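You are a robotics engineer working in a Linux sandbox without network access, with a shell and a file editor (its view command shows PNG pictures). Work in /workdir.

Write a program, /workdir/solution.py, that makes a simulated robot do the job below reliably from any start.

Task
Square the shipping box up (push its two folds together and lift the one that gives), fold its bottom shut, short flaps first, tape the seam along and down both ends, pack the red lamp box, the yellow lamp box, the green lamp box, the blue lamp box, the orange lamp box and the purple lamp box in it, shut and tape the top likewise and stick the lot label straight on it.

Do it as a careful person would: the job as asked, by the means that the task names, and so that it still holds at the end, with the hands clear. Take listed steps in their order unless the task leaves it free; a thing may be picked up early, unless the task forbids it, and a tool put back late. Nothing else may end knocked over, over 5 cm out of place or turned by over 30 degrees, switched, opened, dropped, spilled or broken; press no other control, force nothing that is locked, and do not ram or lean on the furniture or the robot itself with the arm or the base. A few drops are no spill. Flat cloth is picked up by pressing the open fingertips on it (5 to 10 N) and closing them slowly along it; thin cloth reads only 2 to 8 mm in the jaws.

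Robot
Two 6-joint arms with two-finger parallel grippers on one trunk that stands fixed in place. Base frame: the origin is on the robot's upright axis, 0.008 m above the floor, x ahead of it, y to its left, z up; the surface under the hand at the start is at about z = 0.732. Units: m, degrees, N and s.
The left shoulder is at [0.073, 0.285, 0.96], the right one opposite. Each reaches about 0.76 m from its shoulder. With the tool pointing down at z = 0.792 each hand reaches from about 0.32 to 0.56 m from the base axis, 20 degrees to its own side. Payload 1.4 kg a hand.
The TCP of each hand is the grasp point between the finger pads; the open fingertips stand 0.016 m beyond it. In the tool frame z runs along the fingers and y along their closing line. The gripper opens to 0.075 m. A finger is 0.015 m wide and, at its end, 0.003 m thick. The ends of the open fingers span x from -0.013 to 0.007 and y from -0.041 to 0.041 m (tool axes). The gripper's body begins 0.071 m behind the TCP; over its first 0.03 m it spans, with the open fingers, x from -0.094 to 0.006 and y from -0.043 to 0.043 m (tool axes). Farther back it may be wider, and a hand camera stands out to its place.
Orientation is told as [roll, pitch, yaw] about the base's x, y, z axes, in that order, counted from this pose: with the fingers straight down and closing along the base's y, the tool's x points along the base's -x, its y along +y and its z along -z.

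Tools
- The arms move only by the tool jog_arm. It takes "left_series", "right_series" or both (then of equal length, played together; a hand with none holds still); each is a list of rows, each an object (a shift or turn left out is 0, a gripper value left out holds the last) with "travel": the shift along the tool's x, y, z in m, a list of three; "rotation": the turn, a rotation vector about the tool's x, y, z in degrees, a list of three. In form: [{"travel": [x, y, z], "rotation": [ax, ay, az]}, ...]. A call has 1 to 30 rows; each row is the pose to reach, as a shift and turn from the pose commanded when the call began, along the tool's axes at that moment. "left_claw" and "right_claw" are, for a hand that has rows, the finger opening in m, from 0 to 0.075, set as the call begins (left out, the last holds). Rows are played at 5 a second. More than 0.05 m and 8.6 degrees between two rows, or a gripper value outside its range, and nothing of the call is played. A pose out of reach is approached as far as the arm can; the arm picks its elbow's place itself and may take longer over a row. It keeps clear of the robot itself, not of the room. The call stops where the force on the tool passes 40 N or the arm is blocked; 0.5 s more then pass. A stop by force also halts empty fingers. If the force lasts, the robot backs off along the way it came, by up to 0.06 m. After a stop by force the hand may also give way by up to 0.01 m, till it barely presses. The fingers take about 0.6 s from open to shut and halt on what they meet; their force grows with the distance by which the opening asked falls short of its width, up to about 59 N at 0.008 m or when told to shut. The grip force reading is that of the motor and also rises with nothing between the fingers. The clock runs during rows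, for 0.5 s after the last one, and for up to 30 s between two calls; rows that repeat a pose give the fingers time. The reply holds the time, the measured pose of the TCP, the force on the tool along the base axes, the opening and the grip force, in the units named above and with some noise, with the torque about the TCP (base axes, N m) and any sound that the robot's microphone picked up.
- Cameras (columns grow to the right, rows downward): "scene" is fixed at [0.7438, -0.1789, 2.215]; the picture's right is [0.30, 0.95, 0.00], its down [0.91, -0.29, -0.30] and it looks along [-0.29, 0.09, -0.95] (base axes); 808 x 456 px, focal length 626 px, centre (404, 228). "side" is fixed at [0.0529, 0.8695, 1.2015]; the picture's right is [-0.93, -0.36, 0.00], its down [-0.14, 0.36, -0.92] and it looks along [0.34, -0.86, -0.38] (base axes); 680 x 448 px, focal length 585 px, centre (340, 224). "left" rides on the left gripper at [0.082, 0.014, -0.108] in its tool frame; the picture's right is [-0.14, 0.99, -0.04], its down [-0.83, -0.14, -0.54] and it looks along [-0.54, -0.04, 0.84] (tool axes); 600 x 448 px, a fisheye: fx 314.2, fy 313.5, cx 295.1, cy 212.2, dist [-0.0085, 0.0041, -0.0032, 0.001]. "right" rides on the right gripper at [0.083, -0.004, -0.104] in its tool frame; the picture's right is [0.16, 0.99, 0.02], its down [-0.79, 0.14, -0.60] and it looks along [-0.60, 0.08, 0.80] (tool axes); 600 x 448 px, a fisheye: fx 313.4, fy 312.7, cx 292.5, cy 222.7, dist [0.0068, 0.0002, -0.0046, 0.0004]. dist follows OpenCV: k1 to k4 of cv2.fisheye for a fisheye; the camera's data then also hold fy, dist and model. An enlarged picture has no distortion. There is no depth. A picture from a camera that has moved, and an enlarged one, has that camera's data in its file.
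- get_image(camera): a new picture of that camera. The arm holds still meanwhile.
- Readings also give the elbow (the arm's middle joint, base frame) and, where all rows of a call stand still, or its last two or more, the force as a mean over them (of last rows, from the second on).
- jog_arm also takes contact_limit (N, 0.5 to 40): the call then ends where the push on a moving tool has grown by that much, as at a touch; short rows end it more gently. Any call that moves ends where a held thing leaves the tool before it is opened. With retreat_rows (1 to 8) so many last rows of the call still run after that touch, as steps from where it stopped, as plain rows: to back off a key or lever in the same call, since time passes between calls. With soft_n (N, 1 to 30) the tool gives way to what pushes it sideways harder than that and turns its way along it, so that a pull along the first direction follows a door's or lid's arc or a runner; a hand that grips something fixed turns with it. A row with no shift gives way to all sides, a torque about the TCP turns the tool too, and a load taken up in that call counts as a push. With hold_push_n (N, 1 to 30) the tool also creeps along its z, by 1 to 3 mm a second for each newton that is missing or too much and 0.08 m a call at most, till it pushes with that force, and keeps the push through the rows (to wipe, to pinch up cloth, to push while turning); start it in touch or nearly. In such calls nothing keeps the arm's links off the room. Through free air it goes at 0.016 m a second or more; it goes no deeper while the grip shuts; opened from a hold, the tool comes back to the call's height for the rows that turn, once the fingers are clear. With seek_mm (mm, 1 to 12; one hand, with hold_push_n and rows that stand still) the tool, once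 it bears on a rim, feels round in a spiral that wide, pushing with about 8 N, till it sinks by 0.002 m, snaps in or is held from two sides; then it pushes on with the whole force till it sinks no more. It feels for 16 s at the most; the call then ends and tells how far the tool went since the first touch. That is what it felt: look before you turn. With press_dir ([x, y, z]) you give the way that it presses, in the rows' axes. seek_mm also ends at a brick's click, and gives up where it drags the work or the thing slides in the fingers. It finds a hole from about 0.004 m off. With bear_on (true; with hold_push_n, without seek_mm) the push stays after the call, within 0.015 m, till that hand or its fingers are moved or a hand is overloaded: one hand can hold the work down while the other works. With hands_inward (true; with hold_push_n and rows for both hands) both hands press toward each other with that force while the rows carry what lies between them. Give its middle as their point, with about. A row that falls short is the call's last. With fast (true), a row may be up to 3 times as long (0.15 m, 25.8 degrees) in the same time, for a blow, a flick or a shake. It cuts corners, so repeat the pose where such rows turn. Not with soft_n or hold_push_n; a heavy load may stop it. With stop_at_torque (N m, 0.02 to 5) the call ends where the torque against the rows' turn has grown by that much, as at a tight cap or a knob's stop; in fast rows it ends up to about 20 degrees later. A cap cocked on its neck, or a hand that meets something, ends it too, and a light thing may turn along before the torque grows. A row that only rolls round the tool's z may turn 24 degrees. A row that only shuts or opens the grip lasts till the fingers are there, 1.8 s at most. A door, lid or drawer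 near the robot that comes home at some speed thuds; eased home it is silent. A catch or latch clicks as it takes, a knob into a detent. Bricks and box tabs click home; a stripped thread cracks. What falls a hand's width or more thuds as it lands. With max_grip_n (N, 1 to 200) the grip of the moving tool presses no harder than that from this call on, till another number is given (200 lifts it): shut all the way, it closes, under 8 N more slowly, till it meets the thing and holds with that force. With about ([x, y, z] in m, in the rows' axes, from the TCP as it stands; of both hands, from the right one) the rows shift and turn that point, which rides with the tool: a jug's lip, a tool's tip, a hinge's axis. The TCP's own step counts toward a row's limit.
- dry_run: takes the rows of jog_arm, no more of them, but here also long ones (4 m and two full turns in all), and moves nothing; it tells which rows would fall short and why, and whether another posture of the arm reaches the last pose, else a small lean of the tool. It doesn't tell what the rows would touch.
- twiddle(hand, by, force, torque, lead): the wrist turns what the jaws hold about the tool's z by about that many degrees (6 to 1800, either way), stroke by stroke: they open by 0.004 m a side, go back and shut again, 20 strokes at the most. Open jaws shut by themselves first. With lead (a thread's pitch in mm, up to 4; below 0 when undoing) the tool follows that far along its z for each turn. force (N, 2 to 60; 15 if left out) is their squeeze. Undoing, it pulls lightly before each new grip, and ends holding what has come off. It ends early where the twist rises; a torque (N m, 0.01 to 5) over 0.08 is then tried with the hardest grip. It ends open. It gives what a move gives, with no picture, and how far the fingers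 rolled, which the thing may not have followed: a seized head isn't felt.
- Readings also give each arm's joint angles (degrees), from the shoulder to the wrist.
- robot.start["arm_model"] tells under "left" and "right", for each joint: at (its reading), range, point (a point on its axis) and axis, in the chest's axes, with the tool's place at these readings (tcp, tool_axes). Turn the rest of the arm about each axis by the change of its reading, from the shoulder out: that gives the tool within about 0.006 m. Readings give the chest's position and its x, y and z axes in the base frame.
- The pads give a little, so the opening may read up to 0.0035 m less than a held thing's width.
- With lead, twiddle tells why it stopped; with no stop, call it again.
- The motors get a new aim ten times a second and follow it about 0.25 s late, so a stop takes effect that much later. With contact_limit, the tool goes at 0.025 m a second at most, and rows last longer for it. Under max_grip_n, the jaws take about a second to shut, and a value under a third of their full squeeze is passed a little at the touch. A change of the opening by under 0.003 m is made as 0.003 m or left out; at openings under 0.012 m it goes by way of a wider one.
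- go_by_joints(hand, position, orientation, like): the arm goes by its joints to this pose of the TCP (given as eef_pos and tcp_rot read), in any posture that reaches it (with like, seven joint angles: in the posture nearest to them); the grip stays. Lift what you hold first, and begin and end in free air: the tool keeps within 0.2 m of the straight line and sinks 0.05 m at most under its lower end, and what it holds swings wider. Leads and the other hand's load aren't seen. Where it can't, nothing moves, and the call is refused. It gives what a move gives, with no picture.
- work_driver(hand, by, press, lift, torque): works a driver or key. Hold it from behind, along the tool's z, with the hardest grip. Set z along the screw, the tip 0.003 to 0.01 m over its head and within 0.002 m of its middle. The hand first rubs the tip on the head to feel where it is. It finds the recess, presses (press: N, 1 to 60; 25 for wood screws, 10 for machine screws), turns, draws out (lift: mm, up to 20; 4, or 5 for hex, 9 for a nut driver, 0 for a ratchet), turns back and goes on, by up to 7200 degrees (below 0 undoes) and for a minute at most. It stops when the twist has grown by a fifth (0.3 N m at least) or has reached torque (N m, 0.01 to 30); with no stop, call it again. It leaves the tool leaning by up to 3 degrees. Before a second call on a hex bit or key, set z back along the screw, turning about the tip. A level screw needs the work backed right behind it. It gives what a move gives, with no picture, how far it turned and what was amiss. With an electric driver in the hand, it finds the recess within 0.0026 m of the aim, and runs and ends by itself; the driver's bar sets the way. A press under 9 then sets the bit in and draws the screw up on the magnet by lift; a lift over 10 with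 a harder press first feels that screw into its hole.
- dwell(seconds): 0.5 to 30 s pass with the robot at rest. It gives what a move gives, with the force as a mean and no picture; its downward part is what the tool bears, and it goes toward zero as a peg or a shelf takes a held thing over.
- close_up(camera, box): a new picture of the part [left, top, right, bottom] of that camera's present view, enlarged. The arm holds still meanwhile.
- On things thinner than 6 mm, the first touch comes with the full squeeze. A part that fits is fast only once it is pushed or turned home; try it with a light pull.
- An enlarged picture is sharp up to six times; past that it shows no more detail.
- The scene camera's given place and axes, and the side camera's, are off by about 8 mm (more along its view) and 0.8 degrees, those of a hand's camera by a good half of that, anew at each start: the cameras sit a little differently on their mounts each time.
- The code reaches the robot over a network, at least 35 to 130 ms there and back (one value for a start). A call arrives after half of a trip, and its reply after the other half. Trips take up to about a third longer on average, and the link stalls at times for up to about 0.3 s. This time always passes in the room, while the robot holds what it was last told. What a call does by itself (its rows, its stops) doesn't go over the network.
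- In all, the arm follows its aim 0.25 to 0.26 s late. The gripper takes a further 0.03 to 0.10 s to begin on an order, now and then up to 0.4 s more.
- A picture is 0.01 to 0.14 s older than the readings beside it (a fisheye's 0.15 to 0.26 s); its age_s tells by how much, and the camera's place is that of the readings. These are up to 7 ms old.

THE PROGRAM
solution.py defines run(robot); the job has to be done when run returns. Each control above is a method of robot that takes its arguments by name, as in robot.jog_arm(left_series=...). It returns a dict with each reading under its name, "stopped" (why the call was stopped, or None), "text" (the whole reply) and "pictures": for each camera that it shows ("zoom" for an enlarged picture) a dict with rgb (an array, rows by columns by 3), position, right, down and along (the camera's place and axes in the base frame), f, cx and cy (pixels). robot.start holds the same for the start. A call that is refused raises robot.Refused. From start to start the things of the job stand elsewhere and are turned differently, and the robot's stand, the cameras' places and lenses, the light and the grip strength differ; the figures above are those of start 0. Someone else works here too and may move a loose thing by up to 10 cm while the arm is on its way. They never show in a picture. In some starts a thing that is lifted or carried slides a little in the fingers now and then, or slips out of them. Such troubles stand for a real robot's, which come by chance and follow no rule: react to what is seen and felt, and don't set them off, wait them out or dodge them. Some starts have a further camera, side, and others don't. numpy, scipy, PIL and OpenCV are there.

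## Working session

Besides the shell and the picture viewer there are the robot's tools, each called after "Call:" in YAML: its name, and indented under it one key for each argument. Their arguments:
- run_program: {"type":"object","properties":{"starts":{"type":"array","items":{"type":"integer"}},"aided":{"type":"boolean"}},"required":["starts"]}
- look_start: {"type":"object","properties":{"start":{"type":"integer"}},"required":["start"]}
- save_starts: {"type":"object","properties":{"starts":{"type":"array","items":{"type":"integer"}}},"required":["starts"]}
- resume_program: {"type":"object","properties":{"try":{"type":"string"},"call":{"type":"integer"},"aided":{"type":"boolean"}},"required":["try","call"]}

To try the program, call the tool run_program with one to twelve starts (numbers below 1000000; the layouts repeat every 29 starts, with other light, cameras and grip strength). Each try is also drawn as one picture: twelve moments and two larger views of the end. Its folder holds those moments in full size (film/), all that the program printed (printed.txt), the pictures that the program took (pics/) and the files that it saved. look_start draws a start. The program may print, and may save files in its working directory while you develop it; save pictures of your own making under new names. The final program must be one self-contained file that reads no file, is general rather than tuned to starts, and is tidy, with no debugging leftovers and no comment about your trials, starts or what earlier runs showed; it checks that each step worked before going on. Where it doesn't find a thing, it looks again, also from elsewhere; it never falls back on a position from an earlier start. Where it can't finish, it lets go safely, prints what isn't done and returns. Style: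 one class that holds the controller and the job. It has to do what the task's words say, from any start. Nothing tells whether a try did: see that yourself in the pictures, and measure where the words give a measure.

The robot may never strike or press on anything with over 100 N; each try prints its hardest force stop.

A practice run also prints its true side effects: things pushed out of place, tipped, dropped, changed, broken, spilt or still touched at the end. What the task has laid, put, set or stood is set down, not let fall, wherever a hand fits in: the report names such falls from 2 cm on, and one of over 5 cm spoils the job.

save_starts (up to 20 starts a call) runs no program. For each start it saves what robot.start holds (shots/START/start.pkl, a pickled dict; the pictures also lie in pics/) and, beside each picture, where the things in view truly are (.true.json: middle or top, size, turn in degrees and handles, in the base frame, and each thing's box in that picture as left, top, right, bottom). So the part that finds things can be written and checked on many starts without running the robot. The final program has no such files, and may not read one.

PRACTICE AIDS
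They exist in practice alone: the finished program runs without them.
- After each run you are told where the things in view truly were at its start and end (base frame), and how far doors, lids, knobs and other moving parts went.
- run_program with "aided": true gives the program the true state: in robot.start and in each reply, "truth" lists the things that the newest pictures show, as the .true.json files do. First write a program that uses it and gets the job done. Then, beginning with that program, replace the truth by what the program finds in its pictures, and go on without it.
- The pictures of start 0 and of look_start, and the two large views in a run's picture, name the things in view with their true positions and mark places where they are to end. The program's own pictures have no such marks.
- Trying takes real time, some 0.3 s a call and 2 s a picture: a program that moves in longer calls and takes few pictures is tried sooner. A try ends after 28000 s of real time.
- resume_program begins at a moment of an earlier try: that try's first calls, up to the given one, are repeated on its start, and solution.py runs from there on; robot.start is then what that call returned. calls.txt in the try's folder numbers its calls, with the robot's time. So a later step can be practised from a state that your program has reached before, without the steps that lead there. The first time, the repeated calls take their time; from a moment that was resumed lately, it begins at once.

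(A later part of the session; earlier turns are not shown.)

```bash
cd /workdir; sed -n 420,860p solution.py
```

```text
        """Plays joint commands, as many for one hand as for the other. After so many stops by force, it still goes on."""
        rows = {hand: np.vstack([self.arms[hand].commanded, q]) for hand, q in rows.items()}
        pieces = 1
        for hand, q in rows.items():
            p, R = self.chain(hand, np.linspace(q[:-1], q[1:], 11))[2:]
            shifts = np.linalg.norm(np.diff(p, axis=0), axis=2)
            turns = np.degrees(np.linalg.norm(np.diff(R, axis=0), axis=(2, 3))) / np.sqrt(2)
            pieces = np.maximum(pieces, np.ceil(10 / pace * np.maximum(shifts / 0.045, turns / 8).max(0)))
            self.arms[hand].claw = (claws or {}).get(hand, self.arms[hand].claw)
        rows = {hand: np.vstack([q[0], *(np.linspace(a, b, int(n) + 1)[1:] for a, b, n in zip(q, q[1:], pieces))])
                for hand, q in rows.items()}
        count = int(pieces.sum())
        for done in range(0, count, 30):
            arguments = {hand + "_claw": float(claw) for hand, claw in (claws or {}).items()}
            lags = {hand: arm.commanded - self.joints(hand) for hand, arm in self.arms.items()}
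            for hand, q in rows.items():
                p, R = self.chain(hand, q[done:done + 31])[2:]
                travels = (p - TIP * R[:, :, 2] - p[0]) @ R[0] + TIP * Z
                arguments[hand + "_series"] = [{"travel": travel.tolist(), "rotation": turn.tolist()}
                                               for travel, turn in zip(travels[1:], unspin(R[0].T @ R[1:]))]
                self.arms[hand].commanded = q[done:done + 31][-1]
            reply = self.call("jog_arm", **arguments, **options)
            stopped = reply["stopped"]
            if stopped:
                row = min(int(stopped.split()[3]) if stopped.split()[3].isdigit() else 30, count - done)
                self.recover({hand: q[done + max(0, row - 2)] for hand, q in rows.items()}, lags)
                self.check_loads()
                jolts -= "held thing" not in stopped
                self.expect(jolts >= 0, "a move was cut short: " + stopped)
                return self.play({hand: q[done + row:] for hand, q in rows.items()}, claws, jolts, pace, **options)
            self.check_loads()
            if "out of reach" in reply["text"]:
                self.fall_short(rows, max(map(float, re.findall(r"short by ([\d.]+) m", reply["text"])), default=1))

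    def fall_short(self, hands, by):
        """After rows that the robot couldn't follow, the hands go on if little is missing."""
        for hand in hands:
            self.arms[hand].in_step = False
        if by > 0.015:
            self.call("dwell", seconds=0.8)
            for hand in hands:
                self.take_measured_as_commanded(hand)
            raise RuntimeError("a pose was out of reach")

    def recover(self, reached, lags):
        """A stop makes both arms aim at where they then are, so that they sag and cease to press. This takes that into account."""
        self.call("dwell", seconds=0.8)
        for hand, arm in self.arms.items():
            arm.in_step = False
            if hand in reached:
                arm.commanded = reached[hand] - lags[hand]
                if not self.bears(hand):
                    self.take_measured_as_commanded(hand)
            elif not any(self.fall_in_step(hand) for _ in range(2)):
                self.take_measured_as_commanded(hand)

    def bears(self, hand):
        return bool(self.arms[hand].load) and self.opening(hand) > 0.014

    def check_loads(self):
        for hand, arm in self.arms.items():
            if arm.load and arm.load.weight and not self.bears(hand):
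                self.fallen, arm.load = (hand, arm.load.name), None
                raise InterruptedError(f"a thing has slipped out of the {hand} hand")

    def between(self, ways, step, turn, starts=None):
        """Aims at most a step and a turn apart, on straight lines through each hand's aims."""
        last = dict(starts or {hand: self.arms[hand].goal for hand in ways})
        rows = {hand: [] for hand in ways}
        for goals in zip(*ways.values()):
            turns = [unspin(goal.R @ last[hand].R.T) for hand, goal in zip(ways, goals)]
            count = max(max(np.linalg.norm(goal.p - last[hand].p) / step, np.linalg.norm(by) / turn)
                        for hand, goal, by in zip(ways, goals, turns))
            for hand, goal, by in zip(ways, goals, turns):
                start, last[hand] = last[hand], goal
                for share in np.linspace(0, 1, max(1, int(np.ceil(count - 1e-6))) + 1)[1:]:
                    blend = Aim(*(a + share * (b - a) for a, b in zip(start, goal)))
                    rows[hand].append(blend._replace(R=spin(share * by) @ start.R))
        return rows

    def move(self, ways, step=0.015, turn=6, claws=None):
        """Moves one hand or both on straight lines through lists of aims."""
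        rows = self.between(ways, step, turn)
        self.play({hand: [self.command(hand, row) for row in rows[hand]] for hand in ways}, claws, 2)
        for hand, way in ways.items():
            self.arms[hand].goal = way[-1]

    def move_both(self, steps, step=0.01, turn=4):
        self.move({hand: [aims[hand] for aims in steps] for hand in HANDS}, step, turn)

    def grip(self, hand, claw, force=200):
        goal = self.arms[hand].goal
        self.play({hand: [self.command(hand, goal)] * 3}, {hand: claw}, 2, max_grip_n=force)
        self.arms[hand].goal = goal

    def route(self, hand, start, end, margin=0.02):
        """Postures that lead clear of everything from start to end. Near these, the way may be as tight as they are."""
        arm = self.arms[hand]
        ends = np.array([start, end])
        tips, gaps = self.pose_at(hand, ends).p, self.clearances(hand, ends)
        slack = np.minimum(margin, np.maximum(gaps.min(0), np.minimum(gaps, 0.008))[:, None] - 0.002)
        ahead = min(0.08, 0.8 * self.outreach(hand, ends).min())

        def free(a, b):
            q = np.linspace(a, b, int(np.abs(b - a).max() / 3) + 3)
            away = np.linalg.norm(self.pose_at(hand, q).p[:, None] - tips, axis=2)
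            needed = np.minimum(max(margin, 0.008), (slack + 7.5 * margin * away).min(-1))
            return self.outreach(hand, q).min() >= ahead and (self.clearances(hand, q) >= needed).all()

        def raised(which, lift, share):
            up = share * (tips[:, 2].max() + lift - tips[which, 2])
            return np.clip(self.posture(hand, shifted(self.pose_at(hand, ends[which]), up * Z))[0], arm.low, arm.high)

        if free(start, end):
            return [end]
        for lift in (0.05, 0.1, 0.16):
            way = [start, raised(0, lift, 0.4), raised(0, lift, 1), raised(1, lift, 1), raised(1, lift, 0.4), end]
            if all(map(free, way, way[1:])):
                return way[1:]
        for spread in (15, 30, 45):
            vias = start + self.random.random((300, 1)) * (end - start) + self.random.normal(0, spread, (300, 6))
            vias = np.clip(vias, arm.low + 3, arm.high - 3)
            vias = vias[(self.clearance(hand, vias) > margin) & (self.outreach(hand, vias) > 0.09)]
            from_start, to_end = [], []
            for via in sorted(vias, key=lambda q: np.linalg.norm((ends - q) * (1, 1, 1, 1, 1, 0.3), axis=1).sum())[:40]:
                leaves, arrives = free(start, via), free(via, end)
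                if leaves and arrives:
                    return [via, end]
                from_start += [via] * int(leaves)
                to_end += [via] * int(arrives)
            for first, second in itertools.product(from_start[:5], to_end[:5]):
                if free(first, second):
                    return [first, second, end]
        if margin > 0.002:
            return self.route(hand, start, end, margin / 2)
        raise RuntimeError(f"the {hand} arm finds no clear way")

    def outreach(self, hand, q):
        """How far the wrist lies ahead of the arm's upright axis. Near that axis, a pose doesn't tell the posture."""
        points, axes = self.chain(hand, q)[:2]
        return ((points[..., 4, :] - self.arms[hand].base) * np.cross(axes[..., 1, :], Z)).sum(-1)

    def travel(self, hand, goal, claw=None):
        """Takes a hand through free air to an aim, slowly if it bears something."""
        arm = self.arms[hand]
        self.fall_in_step(hand)
        arm.claw = arm.claw if claw is None else claw
        end = self.command(hand, goal)
        sag = self.give(hand, end, goal)
        way = self.route(hand, self.joints(hand), end - sag)
        way = [np.clip(q + self.give(hand, q, goal), arm.low, arm.high) for q in way[:-1]] + [end]
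        self.play({hand: way}, None if claw is None else {hand: claw}, pace=0.4 if self.bears(hand) else 1)
        arm.goal = goal
        self.fall_in_step(hand)

    def fall_in_step(self, hand):
        """Rows count from the pose last commanded: after a stop, this makes that pose known again. It tells whether it did."""
        arm = self.arms[hand]
        if not arm.in_step:
            q = np.clip(arm.commanded, arm.low, arm.high)
            p, R = self.chain(hand, q)[2:]
            with suppress(self.robot.Refused):
                reply = self.call("go_by_joints", hand=hand, position=(p - TIP * R[:, 2]).tolist(),
                                  orientation=Rotation.from_matrix(R @ DOWN).as_euler("xyz", degrees=True).tolist(),
                                  like=np.insert(q, 2, 0).tolist())
                arm.commanded, arm.in_step = q, not reply["stopped"]
        return arm.in_step

    def stand_back(self, hand, points=None):
        """Folds an arm away to where it hides the least of the table, or of these points, from the scene camera."""
        if points is None:
            points = self.patch(vec(0.5, 0, self.table), 0.22, 0.55, 0.055).reshape(-1, 3)
        eye = self.camera_pose("scene")[0]
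        rays = unit(np.asarray(points) - eye)
        q = np.array([(SIDE[hand] * swing, lift, bend, nod, 90, 0) for swing in range(-30, 121, 15)
                      for lift, bend, nod in ((-25, 110, 75), (-40, 112, 72), (-55, 108, 78))], float)
        gaps = self.clearance(hand, q)
        q = q[gaps >= min(0.025, gaps.max())]
        balls = self.balls(hand, q)
        misses = np.linalg.norm(np.cross(balls[:, :, None, :3] - eye, rays), axis=-1) - balls[:, :, 3:]
        hidden = (misses.min(1) < 0.02).mean(1)
        far = np.abs(q - self.joints(hand)).max(1)
        near = self.pose_at(hand, q).p[:, 1] * SIDE[hand] < 0.25
        self.travel(hand, self.pose_at(hand, q[np.argmin(hidden + 0.05 * near + far / 5000)]))

    # ------------------------------------------------------------------ seeing

    def mount_of(self, camera, picture):
        """A camera's given place and axes: in the base frame, or in that of the hand that it rides on."""
        p = np.array(picture["position"], float)
        R = Rotation.from_matrix(np.stack([picture[key] for key in ("right", "down", "along")], 1)).as_matrix()
        if camera in HANDS:
            tip, axes = self.read_pose(camera)
            return axes.T @ (p - tip), axes.T @ R
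        return p, R

    def camera_pose(self, camera, q=None):
        """A camera's true place and axes; that of a hand's camera when the joints read q."""
        (p, R), error = self.mounts[camera], self.camera_errors[camera]
        p, R = p + R @ error[:3], R @ spin(error[3:])
        if camera in HANDS:
            hand = self.pose_at(camera, q)
            return hand.p + hand.R @ p, hand.R @ R
        return p, R

    def view_of(self, camera, picture):
        return SimpleNamespace(
            camera=camera, watched=camera, rgb=np.ascontiguousarray(picture["rgb"]), q=self.joints(camera) if camera in HANDS else None,
            focal=vec(picture["f"], picture.get("fy", picture["f"])), centre=vec(picture["cx"], picture["cy"]),
            fisheye=picture["dist"] if picture.get("model") == "fisheye" else None,
            postures=[(hand, self.joints(hand), self.opening(hand)) for hand in HANDS])

    def project(self, view, points):
        p, R = self.camera_pose(view.camera, view.q)
        seen = (points - p) @ R
        flat, depth = seen[..., :2], seen[..., 2:]
        if view.fisheye is None:
            return view.centre + view.focal * flat / np.maximum(depth, 0.01)
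        radius = np.linalg.norm(flat, axis=-1, keepdims=True) + 1e-12
        angle = np.arctan2(radius, depth)
        return view.centre + view.focal * flat / radius * angle * np.polyval([*view.fisheye[::-1], 1], angle ** 2)

    def look(self, camera, points=None):
        """A new picture; with points, one that is enlarged round them."""
        if camera in HANDS:
            self.call("dwell", seconds=0.5)
        if points is None:
            return self.view_of(camera, self.call("get_image", camera=camera)["pictures"][camera])
        whole = self.view_of(camera, self.lenses[camera])
        size = vec(*whole.rgb.shape[1::-1])
        pixels = self.project(whole, np.asarray(points))
        half = size / 2 * np.clip((np.ptp(pixels, axis=0) / size).max(), 1 / 5, 0.9)
        middle = np.clip((pixels.min(0) + pixels.max(0)) / 2, half, size - half)
        box = [int(edge) for edge in (*(middle - half), *(middle + half))]
        return self.view_of(camera, self.call("close_up", camera=camera, box=box)["pictures"]["zoom"])

    @staticmethod
    def sample(image, pixels):
        maps = np.float32(pixels).reshape(-1, pixels.shape[-2], 2)
        values = cv2.remap(image, maps, None, cv2.INTER_LINEAR)
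        return values.reshape(pixels.shape[:-1] + image.shape[2:])

    @staticmethod
    def smooth(view):
        return cv2.GaussianBlur(np.float32(view.rgb), (0, 0), 1.0)

    @staticmethod
    def tint(rgb):
        """A colour without its brightness."""
        return (rgb + 1) / (rgb + 1).sum(-1, keepdims=True)

    def likeness(self, view, colour, tolerance, darkest=0.3):
        """A picture that is 1 where the view has this colour in any light and -1 where it hasn't."""
        rgb = self.smooth(view)
        off = np.linalg.norm(self.tint(rgb) - self.tint(colour), axis=-1) / tolerance
        bright = rgb.sum(-1) / colour.sum() / darkest
        return np.float32(np.clip(3 * np.minimum(1 - off, bright - 1), -1, 1))

    def hues(self, view):
        """A view's hue, saturation and value, and the table's hue in it."""
        hue, saturation, value = np.moveaxis(cv2.cvtColor(self.smooth(view) / 255, cv2.COLOR_RGB2HSV), -1, 0)
        table = np.median(np.r_[185, hue[(hue > 150) & (hue < 214) & (saturation > 0.55) & (value > 0.2)]])
        return hue, saturation, value, table

    def hue_likeness(self, view, name, palest=0.33):
        """Like likeness, for one of the strong colours. Where another of them shows, it is 0."""
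        hue, saturation, value, table = self.hues(view)
        strong = np.min([(saturation - palest) / 0.05, (value - 0.13) / 0.03, np.abs(hue - table) / 2 - 3.5], 0)
        fits = {other: np.clip(np.minimum(strong, 4 - np.abs(wrap(hue - middle)) / 3), -1, 1)
                for other, middle in HUES.items()}
        return np.float32(np.maximum(fits.pop(name), np.minimum(np.max(list(fits.values()), 0), 0)))

    def only_hue(self, view, name):
        return np.where(self.hue_likeness(view, name) > 0, np.float32(1), np.float32(-1))

    def shaded_card(self, view):
        """Like likeness, for card that may be taped, or stand in the shade and take on the table's colour."""
        red, green, blue = np.moveaxis(np.log((self.smooth(view) + 1) / self.card[view.camera]), -1, 0)
        margins = (0.41 - np.abs(red - green + 0.19)) / 0.05, (0.43 - np.abs(blue - green + 0.32)) / 0.025
        return np.float32(np.clip(np.minimum(*margins), -1, 1))

    def paper(self, view, point):
        """Like likeness, for a label near a point, with its print left out."""
        size = view.focal[0] * 0.007 / np.linalg.norm(point - self.camera_pose(view.camera, view.q)[0])
        likeness = self.likeness(view, self.card[view.camera] * PAPER, 0.03, 0.45)
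        return cv2.morphologyEx(likeness, cv2.MORPH_CLOSE, np.ones((2 * int(size) + 1,) * 2))

    def unhidden(self, view):
        """A picture that is 0 where an arm, or a load that isn't being watched, may be in the way and 1 elsewhere."""
        mask = np.ones(view.rgb.shape[:2], np.float32)
        eye, axes = self.camera_pose(view.camera, view.q)
        balls = np.vstack([self.balls(hand, q, claw, loaded=False) for hand, q, claw in view.postures])
        balls = balls[(balls[:, :3] - eye) @ axes[:, 2] > 0.07]
        radii = (balls[:, 3] + 0.006) * view.focal[0] / np.linalg.norm(balls[:, :3] - eye, axis=1)
        for pixel, radius in zip(np.clip(self.project(view, balls[:, :3]), -9999, 9999), radii):
            cv2.circle(mask, (int(pixel[0]), int(pixel[1])), int(radius), 0, -1)
        for hand, q, _ in view.postures:
            load, pose = self.arms[hand].load, self.pose_at(hand, q)
            if load and load.weight and hand != view.watched:
                cv2.fillConvexPoly(mask, cv2.convexHull(np.int32(self.project(view, pose.p + load.balls[:, :3] @ pose.R.T))), 0)
        return mask

    def outline(self, view, solids, spacing=5):
        """The silhouette of convex solids: its mask, and points on its edge with their outward normals.

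        The points are given as weights on the solids' corners, so that they move with these.
        """
        eye = self.camera_pose(view.camera, view.q)[0]
        points = np.vstack(solids)
        mask = np.zeros(view.rgb.shape[:2], np.uint8)
        pick, first, weights, normals = np.eye(len(points)), 0, [], []
        for solid in solids:
            seen = (solid - eye) @ frame(solid.mean(0) - eye, vec(0.6, 0.8, 0.1))
            ring = first + cv2.convexHull(np.float32(seen[:, :2] / seen[:, 2:]), returnPoints=False)[:, 0]
            first += len(solid)
            pixels, rim = self.project(view, points[ring]), []
            lengths = np.linalg.norm(np.roll(pixels, -1, 0) - pixels, axis=1)
            for a, b, length in zip(ring, np.roll(ring, -1), lengths):
                line = np.linspace(pick[a], pick[b], min(int(length / spacing), 40) + 2)
                rim.append(self.project(view, line @ points))
                weights.append(line[1:-1])
                normals.append(unit(rim[-1][2:] - rim[-1][:-2])[:, ::-1] * (1, -1))
            cv2.fillPoly(mask, [np.int32(np.clip(np.vstack(rim), -9999, 9999) * 16)], 1, shift=4)
        cv2.fillPoly(mask, cv2.findContours(mask, cv2.RETR_EXTERNAL, cv2.CHAIN_APPROX_SIMPLE)[0], 1)
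        weights, normals = np.vstack(weights), np.vstack(normals)
        pixels = self.project(view, weights @ points)
        beyond = self.sample(mask, pixels[:, None] + normals[:, None] * vec(2, 4, 7)[:, None])
        keep = ~beyond.any(1) & ((pixels > 6) & (pixels < vec(*mask.shape[::-1]) - 7)).all(1)
        return mask, weights[keep], normals[keep]

    def edges(self, view, likeness, solids, reach):
        """Where the picture shows the edge of a silhouette, sought up to reach pixels to both sides."""
        _, weights, normals = self.outline(view, solids)
        found = SimpleNamespace(view=view, weights=weights, normals=normals, pixels=normals, sought=0)
        if not len(weights):
            return found
        pixels = self.project(view, weights @ np.vstack(solids))
        width = 4 + reach // 4
        offsets = np.arange(-reach - width, reach + width + 1)
        lines = pixels[:, None] + normals[:, None] * offsets[:, None]
        visible = self.sample(self.unhidden(view), lines) > 0.99
        sums = np.cumsum(self.sample(likeness, lines) * visible, 1)
        steps = (2 * sums[:, width:-width] - sums[:, :-2 * width] - sums[:, 2 * width:]) / width
        best = np.argmax(steps - 0.3 * np.abs(offsets[width:-width]) / reach, 1)
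        rows = np.arange(len(best))
        slopes = np.linalg.norm(np.gradient(self.sample(self.smooth(view), lines), axis=1), axis=2)
        near = best[:, None] + width + np.arange(-3, 5)
        slopes = slopes[rows[:, None], near] ** 3 + 1e-9
        pixels = pixels + normals * ((slopes * offsets[near]).sum(1) / slopes.sum(1))[:, None]
        good = steps[rows, best] > 1.15
        found.weights, found.normals, found.pixels = weights[good], normals[good], pixels[good]
        found.sought = visible[:, reach:-reach].all(1).sum()
        return found

    def misfit(self, edges, solids):
        """How many pixels the solids' silhouette lies off the edges found."""
        return ((self.project(edges.view, edges.weights @ np.vstack(solids)) - edges.pixels) * edges.normals).sum(1)

    def fit(self, views, likenesses, shape, guess, spreads, reaches=(16, 8, 4)):
        """The numbers at which shape(numbers) best fits the views, and the share of its edge that is met."""
        guess, spreads = np.array(guess, float), np.array(spreads, float)
        steps = np.zeros(len(guess))
        for reach in reaches:
            solids = shape(guess + steps * spreads)
            found = [self.edges(view, likeness, solids, reach) for view, likeness in zip(views, likenesses)]

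            def misses(trial):
                moved = shape(guess + trial * spreads)
                off = np.concatenate([self.misfit(edges, moved) for edges in found]) * 4 / reach
                return np.r_[0.6 * np.sign(off) * np.sqrt(np.log1p(off ** 2)), trial]
            steps = least_squares(misses, steps, max_nfev=15, ftol=1e-4).x
        solids = shape(guess + steps * spreads)
        met = sum((np.abs(self.misfit(edges, solids)) < 2.5).sum() for edges in found)
        return guess + steps * spreads, met / max(20, sum(edges.sought for edges in found))

    def search(self, view, likeness, shape, guess, reach, yaws, depth=0):
        """The place within reach of the guess and the yaw at which shape(x, y, yaw, ...) best covers its colour.

        Sides that reach depth below the shape may have any colour.
        """
        likeness = likeness * self.unhidden(view)
        eye = self.camera_pose(view.camera, view.q)[0]
        best, best_score = guess, -np.inf
        for yaw in yaws:
            solids = shape(vec(*guess[:2], yaw, *guess[3:]))
            points = np.vstack(solids)
            middle, extent = (points.min(0) + points.max(0)) / 2, np.ptp(points, axis=0)
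            cell = max(0.0015, extent.max() / 70)
            span, extra = int((0.75 * np.linalg.norm(extent) + depth / 2) / cell), int(reach / cell) + 1
            ticks = np.arange(-span - extra, span + extra + 1) * cell
            grid = middle + ticks[:, None, None] * X + ticks[None, :, None] * Y
            inside, body = np.zeros((2, 2 * span + 1, 2 * span + 1), np.float32)
            for solid in solids:
                for mask, points in ((inside, solid), (body, np.vstack([solid, solid - depth * Z]))):
                    cast = eye + (points - eye) * ((middle[2] - eye[2]) / (points[:, 2:] - eye[2]))
                    cv2.fillConvexPoly(mask, cv2.convexHull(np.int32(np.round((cast - middle)[:, 1::-1] / cell + span))), 1)
            template = inside + body - cv2.dilate(body, np.ones((7, 7)))
            scores = cv2.matchTemplate(self.sample(likeness, self.project(view, grid)), template, cv2.TM_CCORR)
            score = scores.max() / np.abs(template).sum()
            if score > best_score:
                shift = (np.array(np.unravel_index(scores.argmax(), scores.shape)) - extra) * cell
                best, best_score = vec(*(guess[:2] + shift), yaw, *guess[3:]), score
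        return best, best_score

    @staticmethod
    def patch(centre, half_x, half_y, cell=0.005):
        """A level grid of points round a centre."""
        xs, ys = np.arange(-half_x, half_x + 1e-9, cell), np.arange(-half_y, half_y + 1e-9, cell)
        return centre + xs[:, None, None] * X + ys[None, :, None] * Y

    # ------------------------------------------------------------------ the things' shapes

    @staticmethod
    def carton(centre, R, corner=90, upper=(0, 0, 0, 0), lower=(0, 0, 0, 0)):
        """The carton's panels. R holds u, a and the tube's axis; flaps count front, right, back, left."""
        u, a, axis = R.T
        slant = mix(corner, u, a)
        blocks = []
        for side, along, over in zip(range(4), (u, slant, -u, -slant), (-slant, u, slant, -u)):
            length, apart = (WIDTH, LENGTH) if side % 2 else (LENGTH, WIDTH)
            height = HEIGHT - 2 * BOARD * (side % 2)
            outward = np.cross(along, axis)
            middle = centre + apart / 2 * over + BOARD / 2 * outward
            blocks.append(Block(middle, frame(axis, outward), vec(length, BOARD, height) / 2))
            for end, angle in ((axis, upper[side]), (-axis, lower[side])):
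                flap = mix(angle, end, -outward)
                blocks.append(Block(middle + height / 2 * end + FLAP / 2 * flap, frame(flap, np.cross(flap, along)),
                                    vec(length - 0.006, BOARD, FLAP) / 2))
        return blocks

    def lying_carton(self, x, y, yaw, corner=2):
        """The carton on its front wall, whose middle is at x, y."""
        u = mix(yaw, X, Y)
        centre = vec(x, y, self.table + BOARD) + WIDTH / 2 * mix(corner, u, Z)
        return self.carton(centre, np.stack([u, Z, np.cross(u, Z)], 1), corner)

    def flat_faces(self, place):
        """The faces of the flat carton that the light falls on, with their rounded edges."""
        blocks = [block._replace(half=block.half + (0.0012, 0, 0.0017)) for block in self.lying_carton(*place)]
        return ([corners(block._replace(half=block.half - 0.012 * X)) for block in blocks[:6]]
                + [corners(block)[[2, 3, 6, 7]] for block in blocks[6:]])
```

```bash
cd /workdir; sed -n 860,1330p solution.py
```

```text
                + [corners(block)[[2, 3, 6, 7]] for block in blocks[6:]])

    def lying_gun(self, place):
        """The front end of the handle and the gun's axes: x along the handle, z along the roll's axle."""
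        return vec(*place[:2], self.table + GUN_HALF), spin(place[2] * Z)

    @staticmethod
    def gun_faces(p, R):
        """The gun's blue parts: the handle and the face of the hub."""
        hub = HUB + 0.025 * Z + 0.0365 * mix(np.arange(0, 360, 15)[:, None], X, Y)
        handle = [corners(HANDLE._replace(half=HANDLE.half - 0.004 * (1 - axis))) for axis in (X, Y, Z)]
        return [p + np.vstack(handle) @ R.T, p + hub @ R.T]

    @staticmethod
    def gun_blocks(p, R):
        parts = [HANDLE, Block(vec(0.138, -0.008, 0), spin(-35 * Z), vec(0.055, 0.022, GUN_HALF)),
                 Block(HUB, np.eye(3), vec(0.055, 0.04, GUN_HALF)), Block(HUB, np.eye(3), vec(0.04, 0.055, GUN_HALF))]
        return [Block(p + R @ part.centre, R @ part.R, part.half) for part in parts]

    def lamp_block(self, place):
        """A lamp box that stands, or that is tipped over by 90 degrees."""
        x, y, yaw, side, height, tipped = place
        return Block(vec(x, y, self.table + (side if tipped else height) / 2), spin(yaw * Z) @ spin(tipped * Y),
                     vec(side, side, height) / 2)

    def label_block(self, place):
        return Block(vec(*place[:2], self.table + place[3]), spin(place[2] * Z), LABEL / 2)

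    def feeder_block(self, place):
        R = spin(place[2] * Z)
        return Block(vec(*place[:2], self.table) + R @ (0, 0.039, FEEDER[2] / 2), R, FEEDER / 2)

    def standing_box(self, place, flaps=None):
        """The squared carton, which stands on its open flaps or on its shut bottom."""
        centre = vec(*place[:2], self.table + self.rim - HEIGHT / 2)
        return self.carton(centre, spin(place[2] * Z), place[3], self.flaps if flaps is None else flaps, [90 * (self.rim == ON_BOTTOM)] * 4)

    # ------------------------------------------------------------------ calibration

    def viewpoints(self, hand, points, count, farthest=0.42, facing=Z):
        """Postures, as unlike each other as can be, from which a hand's camera sees points that face this way."""
        arm = self.arms[hand]
        q = self.random.uniform(np.maximum(arm.low + 5, (-75, -45, 0, -70, 30, -110)),
                                np.minimum(arm.high - 5, (75, 80, 160, 90, 150, 110)), (60000, 6))
        eyes, axes = self.camera_pose(hand, q)
        sight = points.mean(0) - eyes
        seen = (points - eyes[:, None]) @ axes
        across, down = np.moveaxis(np.degrees(np.arctan2(seen[..., :2], seen[..., 2:])), -1, 0)
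        good = ((np.abs(across) < 50) & (down > -40) & (down < 36)).all(1) & (unit(sight) @ facing < -0.6)
        q, distance = q[good], np.linalg.norm(sight[good], axis=1)
        good = (self.clearance(hand, q) > 0.035) & (self.outreach(hand, q) > 0.09)
        q, distance = q[good], distance[good]
        if len(q) < count:
            return q
        q = q[distance <= max(farthest, np.percentile(distance, 40))]
        chosen = [q[np.abs(q - self.joints(hand)).max(1).argmin()]]
        while len(chosen) < count:
            apart = np.linalg.norm((q[:, None] - chosen) * (1, 0.7, 0.7, 1, 1, 0.5), axis=2)
            chosen.append(q[apart.min(1).argmax()])
        return sorted(chosen, key=lambda posture: posture[5])

    def card_likeness(self, view, points):
        """Where a view shows card, whose colour in this camera is read off at the points."""
        pixels = self.project(view, points)
        rgb = self.sample(self.smooth(view), pixels)[self.sample(self.unhidden(view), pixels) > 0.5]
        rgb = rgb[(np.linalg.norm(self.tint(rgb) - self.tint(self.card[view.camera]), axis=1) < 0.07) & (rgb[:, 0] > 60)]
        if len(rgb) > 20:
            self.card[view.camera] = np.median(rgb, 0)
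        return self.likeness(view, self.card[view.camera], 0.028, 0.4)

    def adjust(self, views, place):
        """Finds the joints' zero errors, the cameras' errors and the table's height from views of the flat carton."""
        def shape(numbers):
            self.table, self.camera_errors["scene"] = numbers[3], numbers[4:10]
            for hand, part in zip(HANDS, numbers[10:].reshape(2, 15)):
                arm, upright = self.arms[hand], vec(0, 25, 90, 65, 90, 0)
                arm.offsets, self.camera_errors[hand] = part[:6], part[9:]
                arm.shift = part[6:9] - np.diff(self.chain(hand, upright + [0 * arm.offsets, arm.offsets])[2], axis=0)[0]
            return self.flat_faces(numbers[:3])

        middle = self.patch(vec(*place[:2], self.table) + WIDTH / 2 * mix(place[2], X, Y), 0.08, 0.1)
        likenesses = [self.card_likeness(view, middle) for view in views]
        spreads = np.r_[0.05, 0.05, 5, 0.02, 0.008, 0.008, 0.015, [0.6] * 3,
                        [0.4, 0.12, 0.12, 3, 3, 3, 0.002, 0.002, 0.002, 0.004, 0.004, 0.008, 0.4, 0.4, 0.4] * 2]
        numbers, met = self.fit(views, likenesses, shape, np.r_[place, self.table, np.zeros(36)], spreads, (40, 24, 12, 6, 4))
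        return numbers[:3], met

    def calibrate(self):
        """Brings both arms and their cameras into line with the scene camera."""
        guess, reach = vec(0.47, 0.06, -90), 0.25
        for _ in range(3):
            place = self.locate("carton", "left", guess, reach)
            u = mix(place[2], X, Y)
            sheet = Block(vec(*place[:2], self.table) + WIDTH / 2 * u, frame(Z, np.cross(Z, u)), vec(0.16, 0.11, 0))
            around = corners(sheet._replace(half=1.45 * sheet.half))
            views = [self.look("scene", around)]
            for hand in HANDS:
                for q in self.viewpoints(hand, corners(sheet), 8):
                    self.travel(hand, self.pose_at(hand, q))
                    views.append(self.look(hand))
                self.stand_back(hand)
            place, met = self.adjust(views, place)
            guess, reach = self.locate("carton", "left", place, 0.12), 0.12
            if met > 0.6 and np.linalg.norm((guess - place) * (1, 1, 0.003)) < 0.005:
                return
        raise RuntimeError("the cameras don't agree on where the carton lies")

    def feel_table(self, hand):
        """Sets the fingertips on a bare spot of the table, and so finds their true height."""
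        spots = self.patch(vec(0.42, 0.2 * SIDE[hand], self.table), 0.14, 0.34, 0.02).reshape(-1, 3)
        spots = spots[self.on_map(self.inland, spots) > 0.025]
        touch = max((aim(spot, spin((heading(spot - self.arms[hand].base) + roll) * Z) @ DOWN)
                     for spot in spots for roll in (-80, 0, 80)),
                    key=lambda goal: self.ease(hand, [goal], (), 0) - abs(goal.p[1]))
        self.travel(hand, shifted(touch, 0.04 * Z), 0)
        self.move({hand: [shifted(touch, -0.015 * Z)]}, 0.008)
        error = self.pose(hand).p[2] - self.table
        self.move({hand: [shifted(touch, 0.06 * Z)]})
        if abs(error) > 0.011:
            raise RuntimeError("the table isn't felt where it is seen")
        self.arms[hand].shift = self.arms[hand].shift - error * Z
        self.stand_back(hand)

    # ------------------------------------------------------------------ finding the things

    def learn_card_colour(self, view):
        """The flat carton is the main thing of weak colour in the middle of the table."""
        pixels = self.project(view, self.patch(vec(0.46, 0.02, self.table), 0.08, 0.16))
        rgb = self.sample(self.smooth(view), pixels)[self.sample(self.unhidden(view), pixels) > 0.5]
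        self.card = dict.fromkeys(self.lenses, np.median(rgb[rgb.min(1) > 0.55 * rgb.max(1)], 0))

    def spot_carton(self, view, guess, reach):
        """The place of the lying carton. A guess with a fourth number is of one that may gape by any angle."""
        def shape(place):
            return [corners(block) for block in self.lying_carton(*place)]
        flat, fits = len(guess) == 3, [(None, 0.5)]
        likeness = self.likeness(view, self.card[view.camera], 0.028, 0.4) if flat else self.shaded_card(view)
        for start in [guess] if flat else [vec(*guess[:3], corner) for corner in (90, 55, 20)]:
            place, score = self.search(view, likeness, shape, start, reach, guess[2] + np.arange(-51, 52, 3))
            if score > 0.4:
                fits.append(self.fit([view], [likeness], self.flat_faces if flat else shape, place, (0.02, 0.02, 5, 20)[:len(guess)]))
        return max(fits, key=lambda fit: fit[1])[0]

    def spot_box(self, view, guess, reach):
        """The place of the standing box, whose flaps may lean a little more or less than thought."""
        def shape(numbers):
            return [corners(block) for block in self.standing_box(numbers[:4], numbers[4:])]
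        likeness, guess, spreads = self.shaded_card(view), np.r_[guess, self.flaps], (0.01, 0.01, 4, 2, 2, 2, 2, 2)
        place, met = self.fit([view], [likeness], shape, guess, spreads)
        if met < 0.7:
            start, _ = self.search(view, likeness, shape, guess, reach, guess[2] + np.arange(-48, 49, 4))
            place, met = max((place, met), self.fit([view], [likeness], shape, start, spreads), key=lambda fit: fit[1])
        return place[:4] if met > 0.5 else None

    def spot_gun(self, view, guess, reach):
        def shape(place):
            return self.gun_faces(*self.lying_gun(place))
        likeness = self.only_hue(view, "blue")
        place, score = self.search(view, likeness, shape, guess, reach, np.arange(-180, 180, 6))
        place, met = self.fit([view], [likeness], shape, place, (0.01, 0.01, 10), (8, 4))
        return place if score > 0.5 and met > 0.5 else None

    def spot_label(self, view, guess, reach):
        def shape(place):
            return [corners(self.label_block(place))]
        likeness = self.paper(view, self.label_block(guess).centre)
        place, score = self.search(view, likeness, shape, guess, reach, np.arange(-180, 0, 6))
        place, met = self.fit([view], [likeness], shape, place, (0.01, 0.01, 10, 0.001), (8, 4))
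        return place if score > 0.5 and met > 0.55 else None

    def spot_lamp(self, name, view, guess, reach):
        """The place of a lamp box by its upper face, which glare may make pale."""
        def top(place):
            return [corners(self.lamp_block(place))[slice(4) if place[5] else slice(1, 8, 2)]]
        size = min(150, np.ptp(self.project(view, top(vec(*guess[:5], 0))[0]), axis=0).mean())
        kernel, light = np.ones((2 * int(size / 12) + 1,) * 2), self.smooth(view).max(-1)
        for palest in (0.33, 0.2):
            likeness = self.hue_likeness(view, name, palest)
            place, score = self.search(view, cv2.morphologyEx(likeness, cv2.MORPH_CLOSE, kernel), top, guess, reach,
                                       np.arange(0, 90 + guess[5], 10), LAMP_SIDE if guess[5] else LAMP_HEIGHT)
            middle = self.project(view, self.patch(top(place)[0].mean(0), 0.015, 0.015, 0.002))
            lit = np.clip(20 * (light / (1 + np.percentile(self.sample(light, middle), 35)) - 0.8), -1, likeness)
            place, met = self.fit([view], [cv2.morphologyEx(np.float32(lit), cv2.MORPH_CLOSE, kernel)], top, place,
                                  (0.01, 0.01, 20, 0.001, 0.0003, 0), (int(size / 8) + 3, 4))
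            if score > 0.55 and met > 0.55:
                return place
        return None

    def looks(self, hand, area, near):
        """Views of an area: as things stand, with the arm out of the way, and from its hand."""
        if near:
            yield self.look(hand)
        yield self.look("scene", area)
        self.stand_back(hand, area)
        yield self.look("scene", area)
        for middle in area[[12, 6, 8, 18, 16]]:
            for q in self.viewpoints(hand, middle + (area - area.mean(0)) / 4, 2, 0.35):
                self.travel(hand, self.pose_at(hand, q))
                yield self.look(hand)

    def locate(self, name, hand, guess=None, reach=0.13, near=False):
        """Finds a thing that lies within reach of where it was last seen, or of a guess."""
        spot, size = {"carton": (self.spot_carton, 0.2), "box": (self.spot_box, 0.12), "gun": (self.spot_gun, 0.08),
                      "label": (self.spot_label, 0.04)}.get(name, (partial(self.spot_lamp, name), 0.02))
        guess = self.places[name] if guess is None else guess
        area = self.patch(vec(*guess[:2], self.table + 0.05), reach + size, reach + size, (reach + size) / 2)
        for view in self.looks(hand, area.reshape(-1, 3), near):
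            place = spot(view, guess, reach)
            if place is not None:
                return self.note(name, place)
        raise RuntimeError(f"the {title(name)} isn't to be seen")

    def follow_box(self):
        """Keeps track of the box while a hand holds it."""
        place = self.places["box"]
        area = self.patch(vec(*place[:2], self.table + 0.1), 0.2, 0.2, 0.2).reshape(-1, 3)
        seen = self.spot_box(self.look("scene", area), place, 0.07)
        if seen is None:
            seen = self.spot_box(self.look("scene"), place, 0.16)
        self.expect(seen is not None, "the box isn't to be seen")
        self.note("box", seen)

    def approach(self, name, aims_at, claw=0, near=False):
        """Brings hands to the aims for a thing's place, and looks again till the thing is still in that place."""
        for attempt in range(5):
            before = self.places[name]
            goals = aims_at(before)
            for hand, goal in goals.items():
                self.travel(hand, goal, claw)
            place = self.locate(name, hand, near=near)
            new = aims_at(place)
            if all(alike(goals[hand], new[hand]) for hand in goals) or attempt and np.linalg.norm((place - before)[:2]) < 0.015:
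                for hand in goals:
                    if not alike(self.pose(hand), new[hand]):
                        self.travel(hand, new[hand], claw)
                return place
        raise RuntimeError(f"the {title(name)} doesn't stay in its place")

    def things_moved(self):
        """Looks over the lamp boxes that stand on the table, and tells whether one has been moved."""
        view, moved = self.look("scene", self.patch(vec(0.48, -0.3, self.table), 0.25, 0.35, 0.05).reshape(-1, 3)), False
        for name in HUES.keys() & self.obstacles.keys():
            place = self.spot_lamp(name, view, self.places[name], 0.12)
            if place is not None and np.linalg.norm((place - self.places[name])[:2]) > 0.012:
                moved = True
                self.note(name, place)
        return moved

    def note(self, name, place):
        """Keeps a thing's place in mind, also as an obstacle."""
        self.places[name] = place
        if name == "carton":
            self.obstacles[name] = self.lying_carton(*place)
        elif name == "box":
            self.obstacles[name] = self.standing_box(place)
        elif name == "gun":
            self.obstacles[name] = self.gun_blocks(*self.lying_gun(place))
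        elif name == "label":
            self.obstacles[name] = [self.label_block(place)]
            if place[3] < ON_BOTTOM - 0.02:
                self.obstacles["feeder"] = [self.feeder_block(place)]
        else:
            self.obstacles[name] = [self.lamp_block(place)]
        return place

    def map_table(self, views):
        """Maps the table's top and what stands on it besides the things of the job."""
        def distances(mask):
            return MAP_CELL * cv2.distanceTransform(np.uint8(~mask), cv2.DIST_L2, 5)

        def wide_parts(mask, *size):
            return cv2.morphologyEx(np.uint8(mask), cv2.MORPH_OPEN, np.ones(size)) > 0

        grid = self.patch(vec(*(MAP_CORNER + (0.6, 1)), self.table), 0.6, 1, MAP_CELL)
        bare, covered = np.zeros((2,) + grid.shape[:2], bool)
        for view in views:
            pixels = self.project(view, grid)
            hue, saturation, value, table = self.hues(view)
            things = self.outline(view, [corners(block._replace(half=block.half + 0.015))
                                         for name in (*self.places, "feeder") for block in self.obstacles[name]])[0]
            seen = self.unhidden(view)
            bare |= self.sample(seen * (np.abs(hue - table) < 12) * (saturation > 0.35) * (value > 0.06), pixels) > 0.5
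            covered |= self.sample(seen * (1 - things), pixels) > 0.5
        rim = cv2.convexHull(np.int32(np.argwhere(wide_parts(bare & (grid[..., 0] > 0.2), 5, 5))[:, ::-1]))
        top = cv2.fillConvexPoly(np.zeros(bare.shape, np.uint8), rim, 1) > 0
        low = wide_parts(top & covered & ~bare, 3, 3)
        tall = wide_parts(low | (~top & (grid[..., 0] > 0.7)), 11, 45)
        self.inland, self.clutter = distances(~top), [(distances(low), FEEDER[2]), (distances(tall), 0.27)]
        R = spin(-wrap(cv2.minAreaRect(rim)[2], 90) * Z)
        wall = (grid[top] @ R[:, 1]).min() - 0.04
        self.obstacles["room"] = [Block((wall - 0.5) * R[:, 1] + Z, R, vec(2, 0.5, 1))]
        self.obstacles["table"] = [Block(vec(0.8, 0, self.table - 0.5), np.eye(3), vec(0.6, 1, 0.5))]

    def survey(self):
        """Finds everything that the job needs."""
        for hand in HANDS:
            self.stand_back(hand)
        self.learn_card_colour(self.look("scene"))
        self.calibrate()
        self.home = self.locate("gun", "left", vec(0.46, 0.33, 0), 0.26)
        self.locate("label", "left", vec(0.46, 0.48, 0, FEEDER[2]), 0.24)
        for name in HUES:
            self.locate(name, "right", vec(0.5, -0.34, 0, LAMP_SIDE, LAMP_HEIGHT, 0), 0.3)
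        for hand in HANDS:
            self.stand_back(hand)
        self.map_table([self.look("scene")])
        for hand in HANDS:
            self.feel_table(hand)

    # ------------------------------------------------------------------ taking things up and setting them down

    def choose(self, score, bounds, rounds=15, crowd=8):
        """The numbers within these bounds that score best."""
        return differential_evolution(lambda numbers: -score(numbers), bounds, strategy="randtobest1bin", maxiter=rounds, tol=1e-3,
                                      popsize=crowd, seed=self.random, polish=False).x

    def lower_hand(self, name, hand, goal, claw, tilts):
        """Lowers the open fingers round a thing, tilted away from what stands close. It tells how far they stay above the aim."""
        def tilted(tilt, up=0):
            R = goal.R @ spin(tilt * X)
            return aim(goal.p + 0.025 * (R - goal.R)[:, 2] + up * Z, R)

        tilt = max(tilts, key=lambda tilt: self.ease(hand, [tilted(tilt, up) for up in (0, 0.025, 0.05)], [name], claw) - abs(tilt) / 100)
        self.move({hand: [tilted(tilt, up) for up in (0.07, 0)]})
        deeper = np.clip(self.above_aim(hand) - 0.003, 0, 0.012)
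        if deeper > 0.004:
            self.move({hand: [tilted(tilt, -deeper)]})
        short = self.pose(hand).p[2] - goal.p[2]
        if tilt and short < BLOCKED:
            self.grip(hand, claw - 0.016)
            self.move({hand: [shifted(goal, self.arms[hand].goal.p - tilted(tilt).p)]})
        return short

    def take(self, name, hand, best_hold, width, play, force, tilts=(0,)):
        """Tries to take a thing up, after a last look from close by. It tells the hold: the hand's pose in the thing's frame."""
        claw = width + play
        place = self.approach(name, lambda place: {hand: self.grasp(name, place, best_hold(), 0.08)}, claw, True)
        hold = best_hold()
        short = self.lower_hand(name, hand, self.grasp(name, place, hold), claw, tilts)
        if short < BLOCKED:
            self.obstacles.pop("bump", None)
            self.grip(hand, 0, force)
            if abs(self.opening(hand) - width) < 0.007:
                hold = shifted(hold, max(0, short - 0.004) * hold.R @ self.pose(hand).R[2])
                self.bear(name, hand, hold)
                if name == "gun":
                    self.learn_seat()
                self.move({hand: [self.grasp(name, place, hold, 0.04)]})
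                return hold
            self.grip(hand, claw)
        else:
            balls = self.balls(hand, self.joints(hand))[15:]
            *centre, radius = balls[np.argmin(self.gap(balls[:, None], (name, "table", "robot", "bump")))]
            self.obstacles["bump"] = [Block(centre - radius * Z, np.eye(3), np.full(3, 0.006))]
        self.move({hand: [self.grasp(name, place, hold, 0.08)]})
        return None

    def grasp(self, name, place, hold, up=0):
        """The aim of a hand that has this hold on a thing at a place on the table, or above it."""
        p, R = {"gun": self.lying_gun, "label": self.label_block}.get(name, self.lamp_block)(place)[:2]
        return aim(p + R @ hold.p + up * Z, R @ hold.R)

    def bear(self, name, hand, hold):
        """From now on the thing moves with the hand, and so do its centre of weight and its working point."""
        weight, points = (GUN_WEIGHT, vec(GUN_CENTRE, ROLLER)) if name == "gun" else (LAMP_WEIGHT, vec(ZERO, ZERO))
        p, R = self.grasp(name, self.places[name], hold)[:2]
        balls = wire(self.obstacles.pop(name))
        balls[:, :3] = (balls[:, :3] - p) @ R
        centre, point = (points - hold.p) @ hold.R
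        self.arms[hand].load = SimpleNamespace(name=name, weight=weight, centre=centre, point=point, balls=balls,
                                               hold=hold, first_hold=hold)

    @staticmethod
    def slid(faces, slide):
        """Points of the held gun after a shift and a turn about the finger pads."""
        return [(face + TIP * Z) @ spin(slide[3:]).T - TIP * Z + slide[:3] for face in faces]

    def seat(self, view, spreads):
        """How far the left hand's camera sees the gun slid in the fingers."""
        load, (p, R, _, _) = self.arms["left"].load, self.pose_at("left", view.q)
        likeness = cv2.morphologyEx(self.only_hue(view, "blue"), cv2.MORPH_CLOSE, np.ones((9, 9)))
        slide, met = self.fit([view], [likeness], lambda slide: [p + face @ R.T for face in self.slid(load.faces, slide)],
                              load.slide, spreads, (48, 24, 12, 5))
        return slide if met > 0.4 else load.slide

    def learn_seat(self):
        """Notes how the hand's camera sees the gun sit in the fingers that have just taken it."""
        load, view = self.arms["left"].load, self.look("left")
        load.faces, load.slide = self.gun_faces(-load.hold.p @ load.hold.R, load.hold.R.T), np.zeros(6)
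        for _ in range(3):
            load.faces = self.slid(load.faces, self.seat(view, (0.01, 0.005, 0.01, 3, 5, 3)))

    def present_hold(self):
        """The hold on the gun, which may have slid in the fingers."""
        load = self.arms["left"].load
        load.slide = self.seat(self.look("left"), (0.003, 0.0005, 0.0003, 0.5, 5, 1.5)) * (1, 0, 1, 0, 1, 0)
        R = load.first_hold.R @ spin(-load.slide[3:])
        load.hold = aim(load.first_hold.p - R @ self.slid([ZERO], load.slide)[0], R)
        load.centre, load.point = (vec(GUN_CENTRE, ROLLER) - load.hold.p) @ R
        return load.hold

    def release(self, hand, claw):
        """Ceases to press on a thing that has been lowered onto something, and lets go of it."""
        arm = self.arms[hand]
        arm.load, arm.goal = None, shifted(arm.goal, max(0, self.above_aim(hand) - 0.003) * Z)
        self.move({hand: [arm.goal]})
        self.grip(hand, claw)

    def set_down(self, hand, place, claw):
        """Lowers what a hand bears till it stands at a place on the table, and lets go."""
        load = self.arms[hand].load
        hold = load.first_hold
        self.travel(hand, self.grasp(load.name, place, hold, 0.045))
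        if load.name == "gun":
            hold = max(self.present_hold(), hold, key=lambda hold: min(0.6, self.gun_ease(place, hold)))
        self.move({hand: [self.grasp(load.name, place, hold, up) for up in (0.012, 0.008, 0.004, -0.001)]}, 0.01)
        self.note(load.name, place)
        self.release(hand, claw)
        self.move({hand: [self.grasp(load.name, place, hold, 0.08)]})

    @staticmethod
    def gun_holds(for_taping):
        """Poses of the hand on the handle, in the gun's frame. For taping, its camera is on the roller's side."""
        leans, y = ((27, 22, 30, 17, 12), -Y) if for_taping else ((27, 20, 35, 12, 44), Y)
        axes = [spin(-lean * Y) @ frame(-Z, y) for lean in leans]
        return [aim(vec(-0.0265, 0, -0.004) + TIP * R[:, 2], R) for R in axes]

    def gun_ease(self, place, hold):
        return self.ease("left", [self.grasp("gun", place, hold, up) for up in (0, 0.08)], ("gun", "arm"), 0.05)

    def take_gun(self, hold):
        return self.take("gun", "left", lambda: hold, 0.021, 0.029, 200, (0, 8, -8, 15, -15))

    def shifting(self, place):
        """The best hold for taking the gun to a place, and its ease."""
        return max(((hold, min(self.gun_ease(end, hold) for end in (self.places["gun"], place)))
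                    for hold in self.gun_holds(False) + self.gun_holds(True)), key=lambda choice: choice[1])

    def shift_gun(self, place):
        self.insist(lambda: self.take_gun(self.shifting(place)[0]), "the hand gets no hold of the tape gun")
        self.set_down("left", place, 0.05)

    def parking_place(self, needed=None):
        """A place beside the work where the gun can be taken with the hold needed, or for taping if that can be had."""
        def place_of(numbers):
            radius, azimuth, turn = numbers
            return vec(*(self.arms["left"].base + radius * mix(azimuth, X, Y))[:2], azimuth + turn)

        def score(numbers):
            place = place_of(numbers)
            p, R = self.lying_gun(place)
            balls = wire(self.gun_blocks(p, R) + self.gun_blocks(p + 0.03 * Z, R))
            footing = self.on_map(self.inland, p + vec(ZERO, HUB, ROLLER) @ R.T) - (0.005, 0.055, 0.012)
            free = min(1, footing.min() / 0.01, self.gap(balls, ("gun", "table")) / 0.01 - 1,
                       block_gap(balls, *self.obstacles["label"]) / 0.035 - 0.4,
                       *(block_gap(balls, wall) / 0.02 - 1.5 for wall in self.obstacles.get("box", ())))
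            edge = balls[:, 1].min()
            aside = 4 * min(0.55, edge - lamps) + 15 * min(0, edge - 0.23) * (not needed)
            aside -= 0.3 * np.linalg.norm(place[:2] - self.places["gun"][:2])
            if free < -1.5:
                return 6 * free + aside - 5
            laying = max(self.gun_ease(place, hold) for hold in holds)
            taping = [self.gun_ease(place, hold) for hold in (self.gun_holds(True)[2], needed) if hold]
            return min(0.5 * free, 6 * free) + aside + 1.5 * (laying + sum(taping[1:])) + 0.4 * max(taping[0], -1)

        lamps = max(self.places[name][1] for name in HUES)
        holds = self.gun_holds(False) + self.gun_holds(True)[::3]
        eases = [self.gun_ease(self.places["gun"], hold) for hold in holds]
        holds = [hold for hold, ease in zip(holds, eases) if ease > max(eases) - 0.2]
        turns = [(-108, -55), (55, 108)] + [(-40, 40)] * (not needed)
        return place_of(max((self.choose(score, [(0.3, 0.6), azimuths, turn], 12, 8)
```

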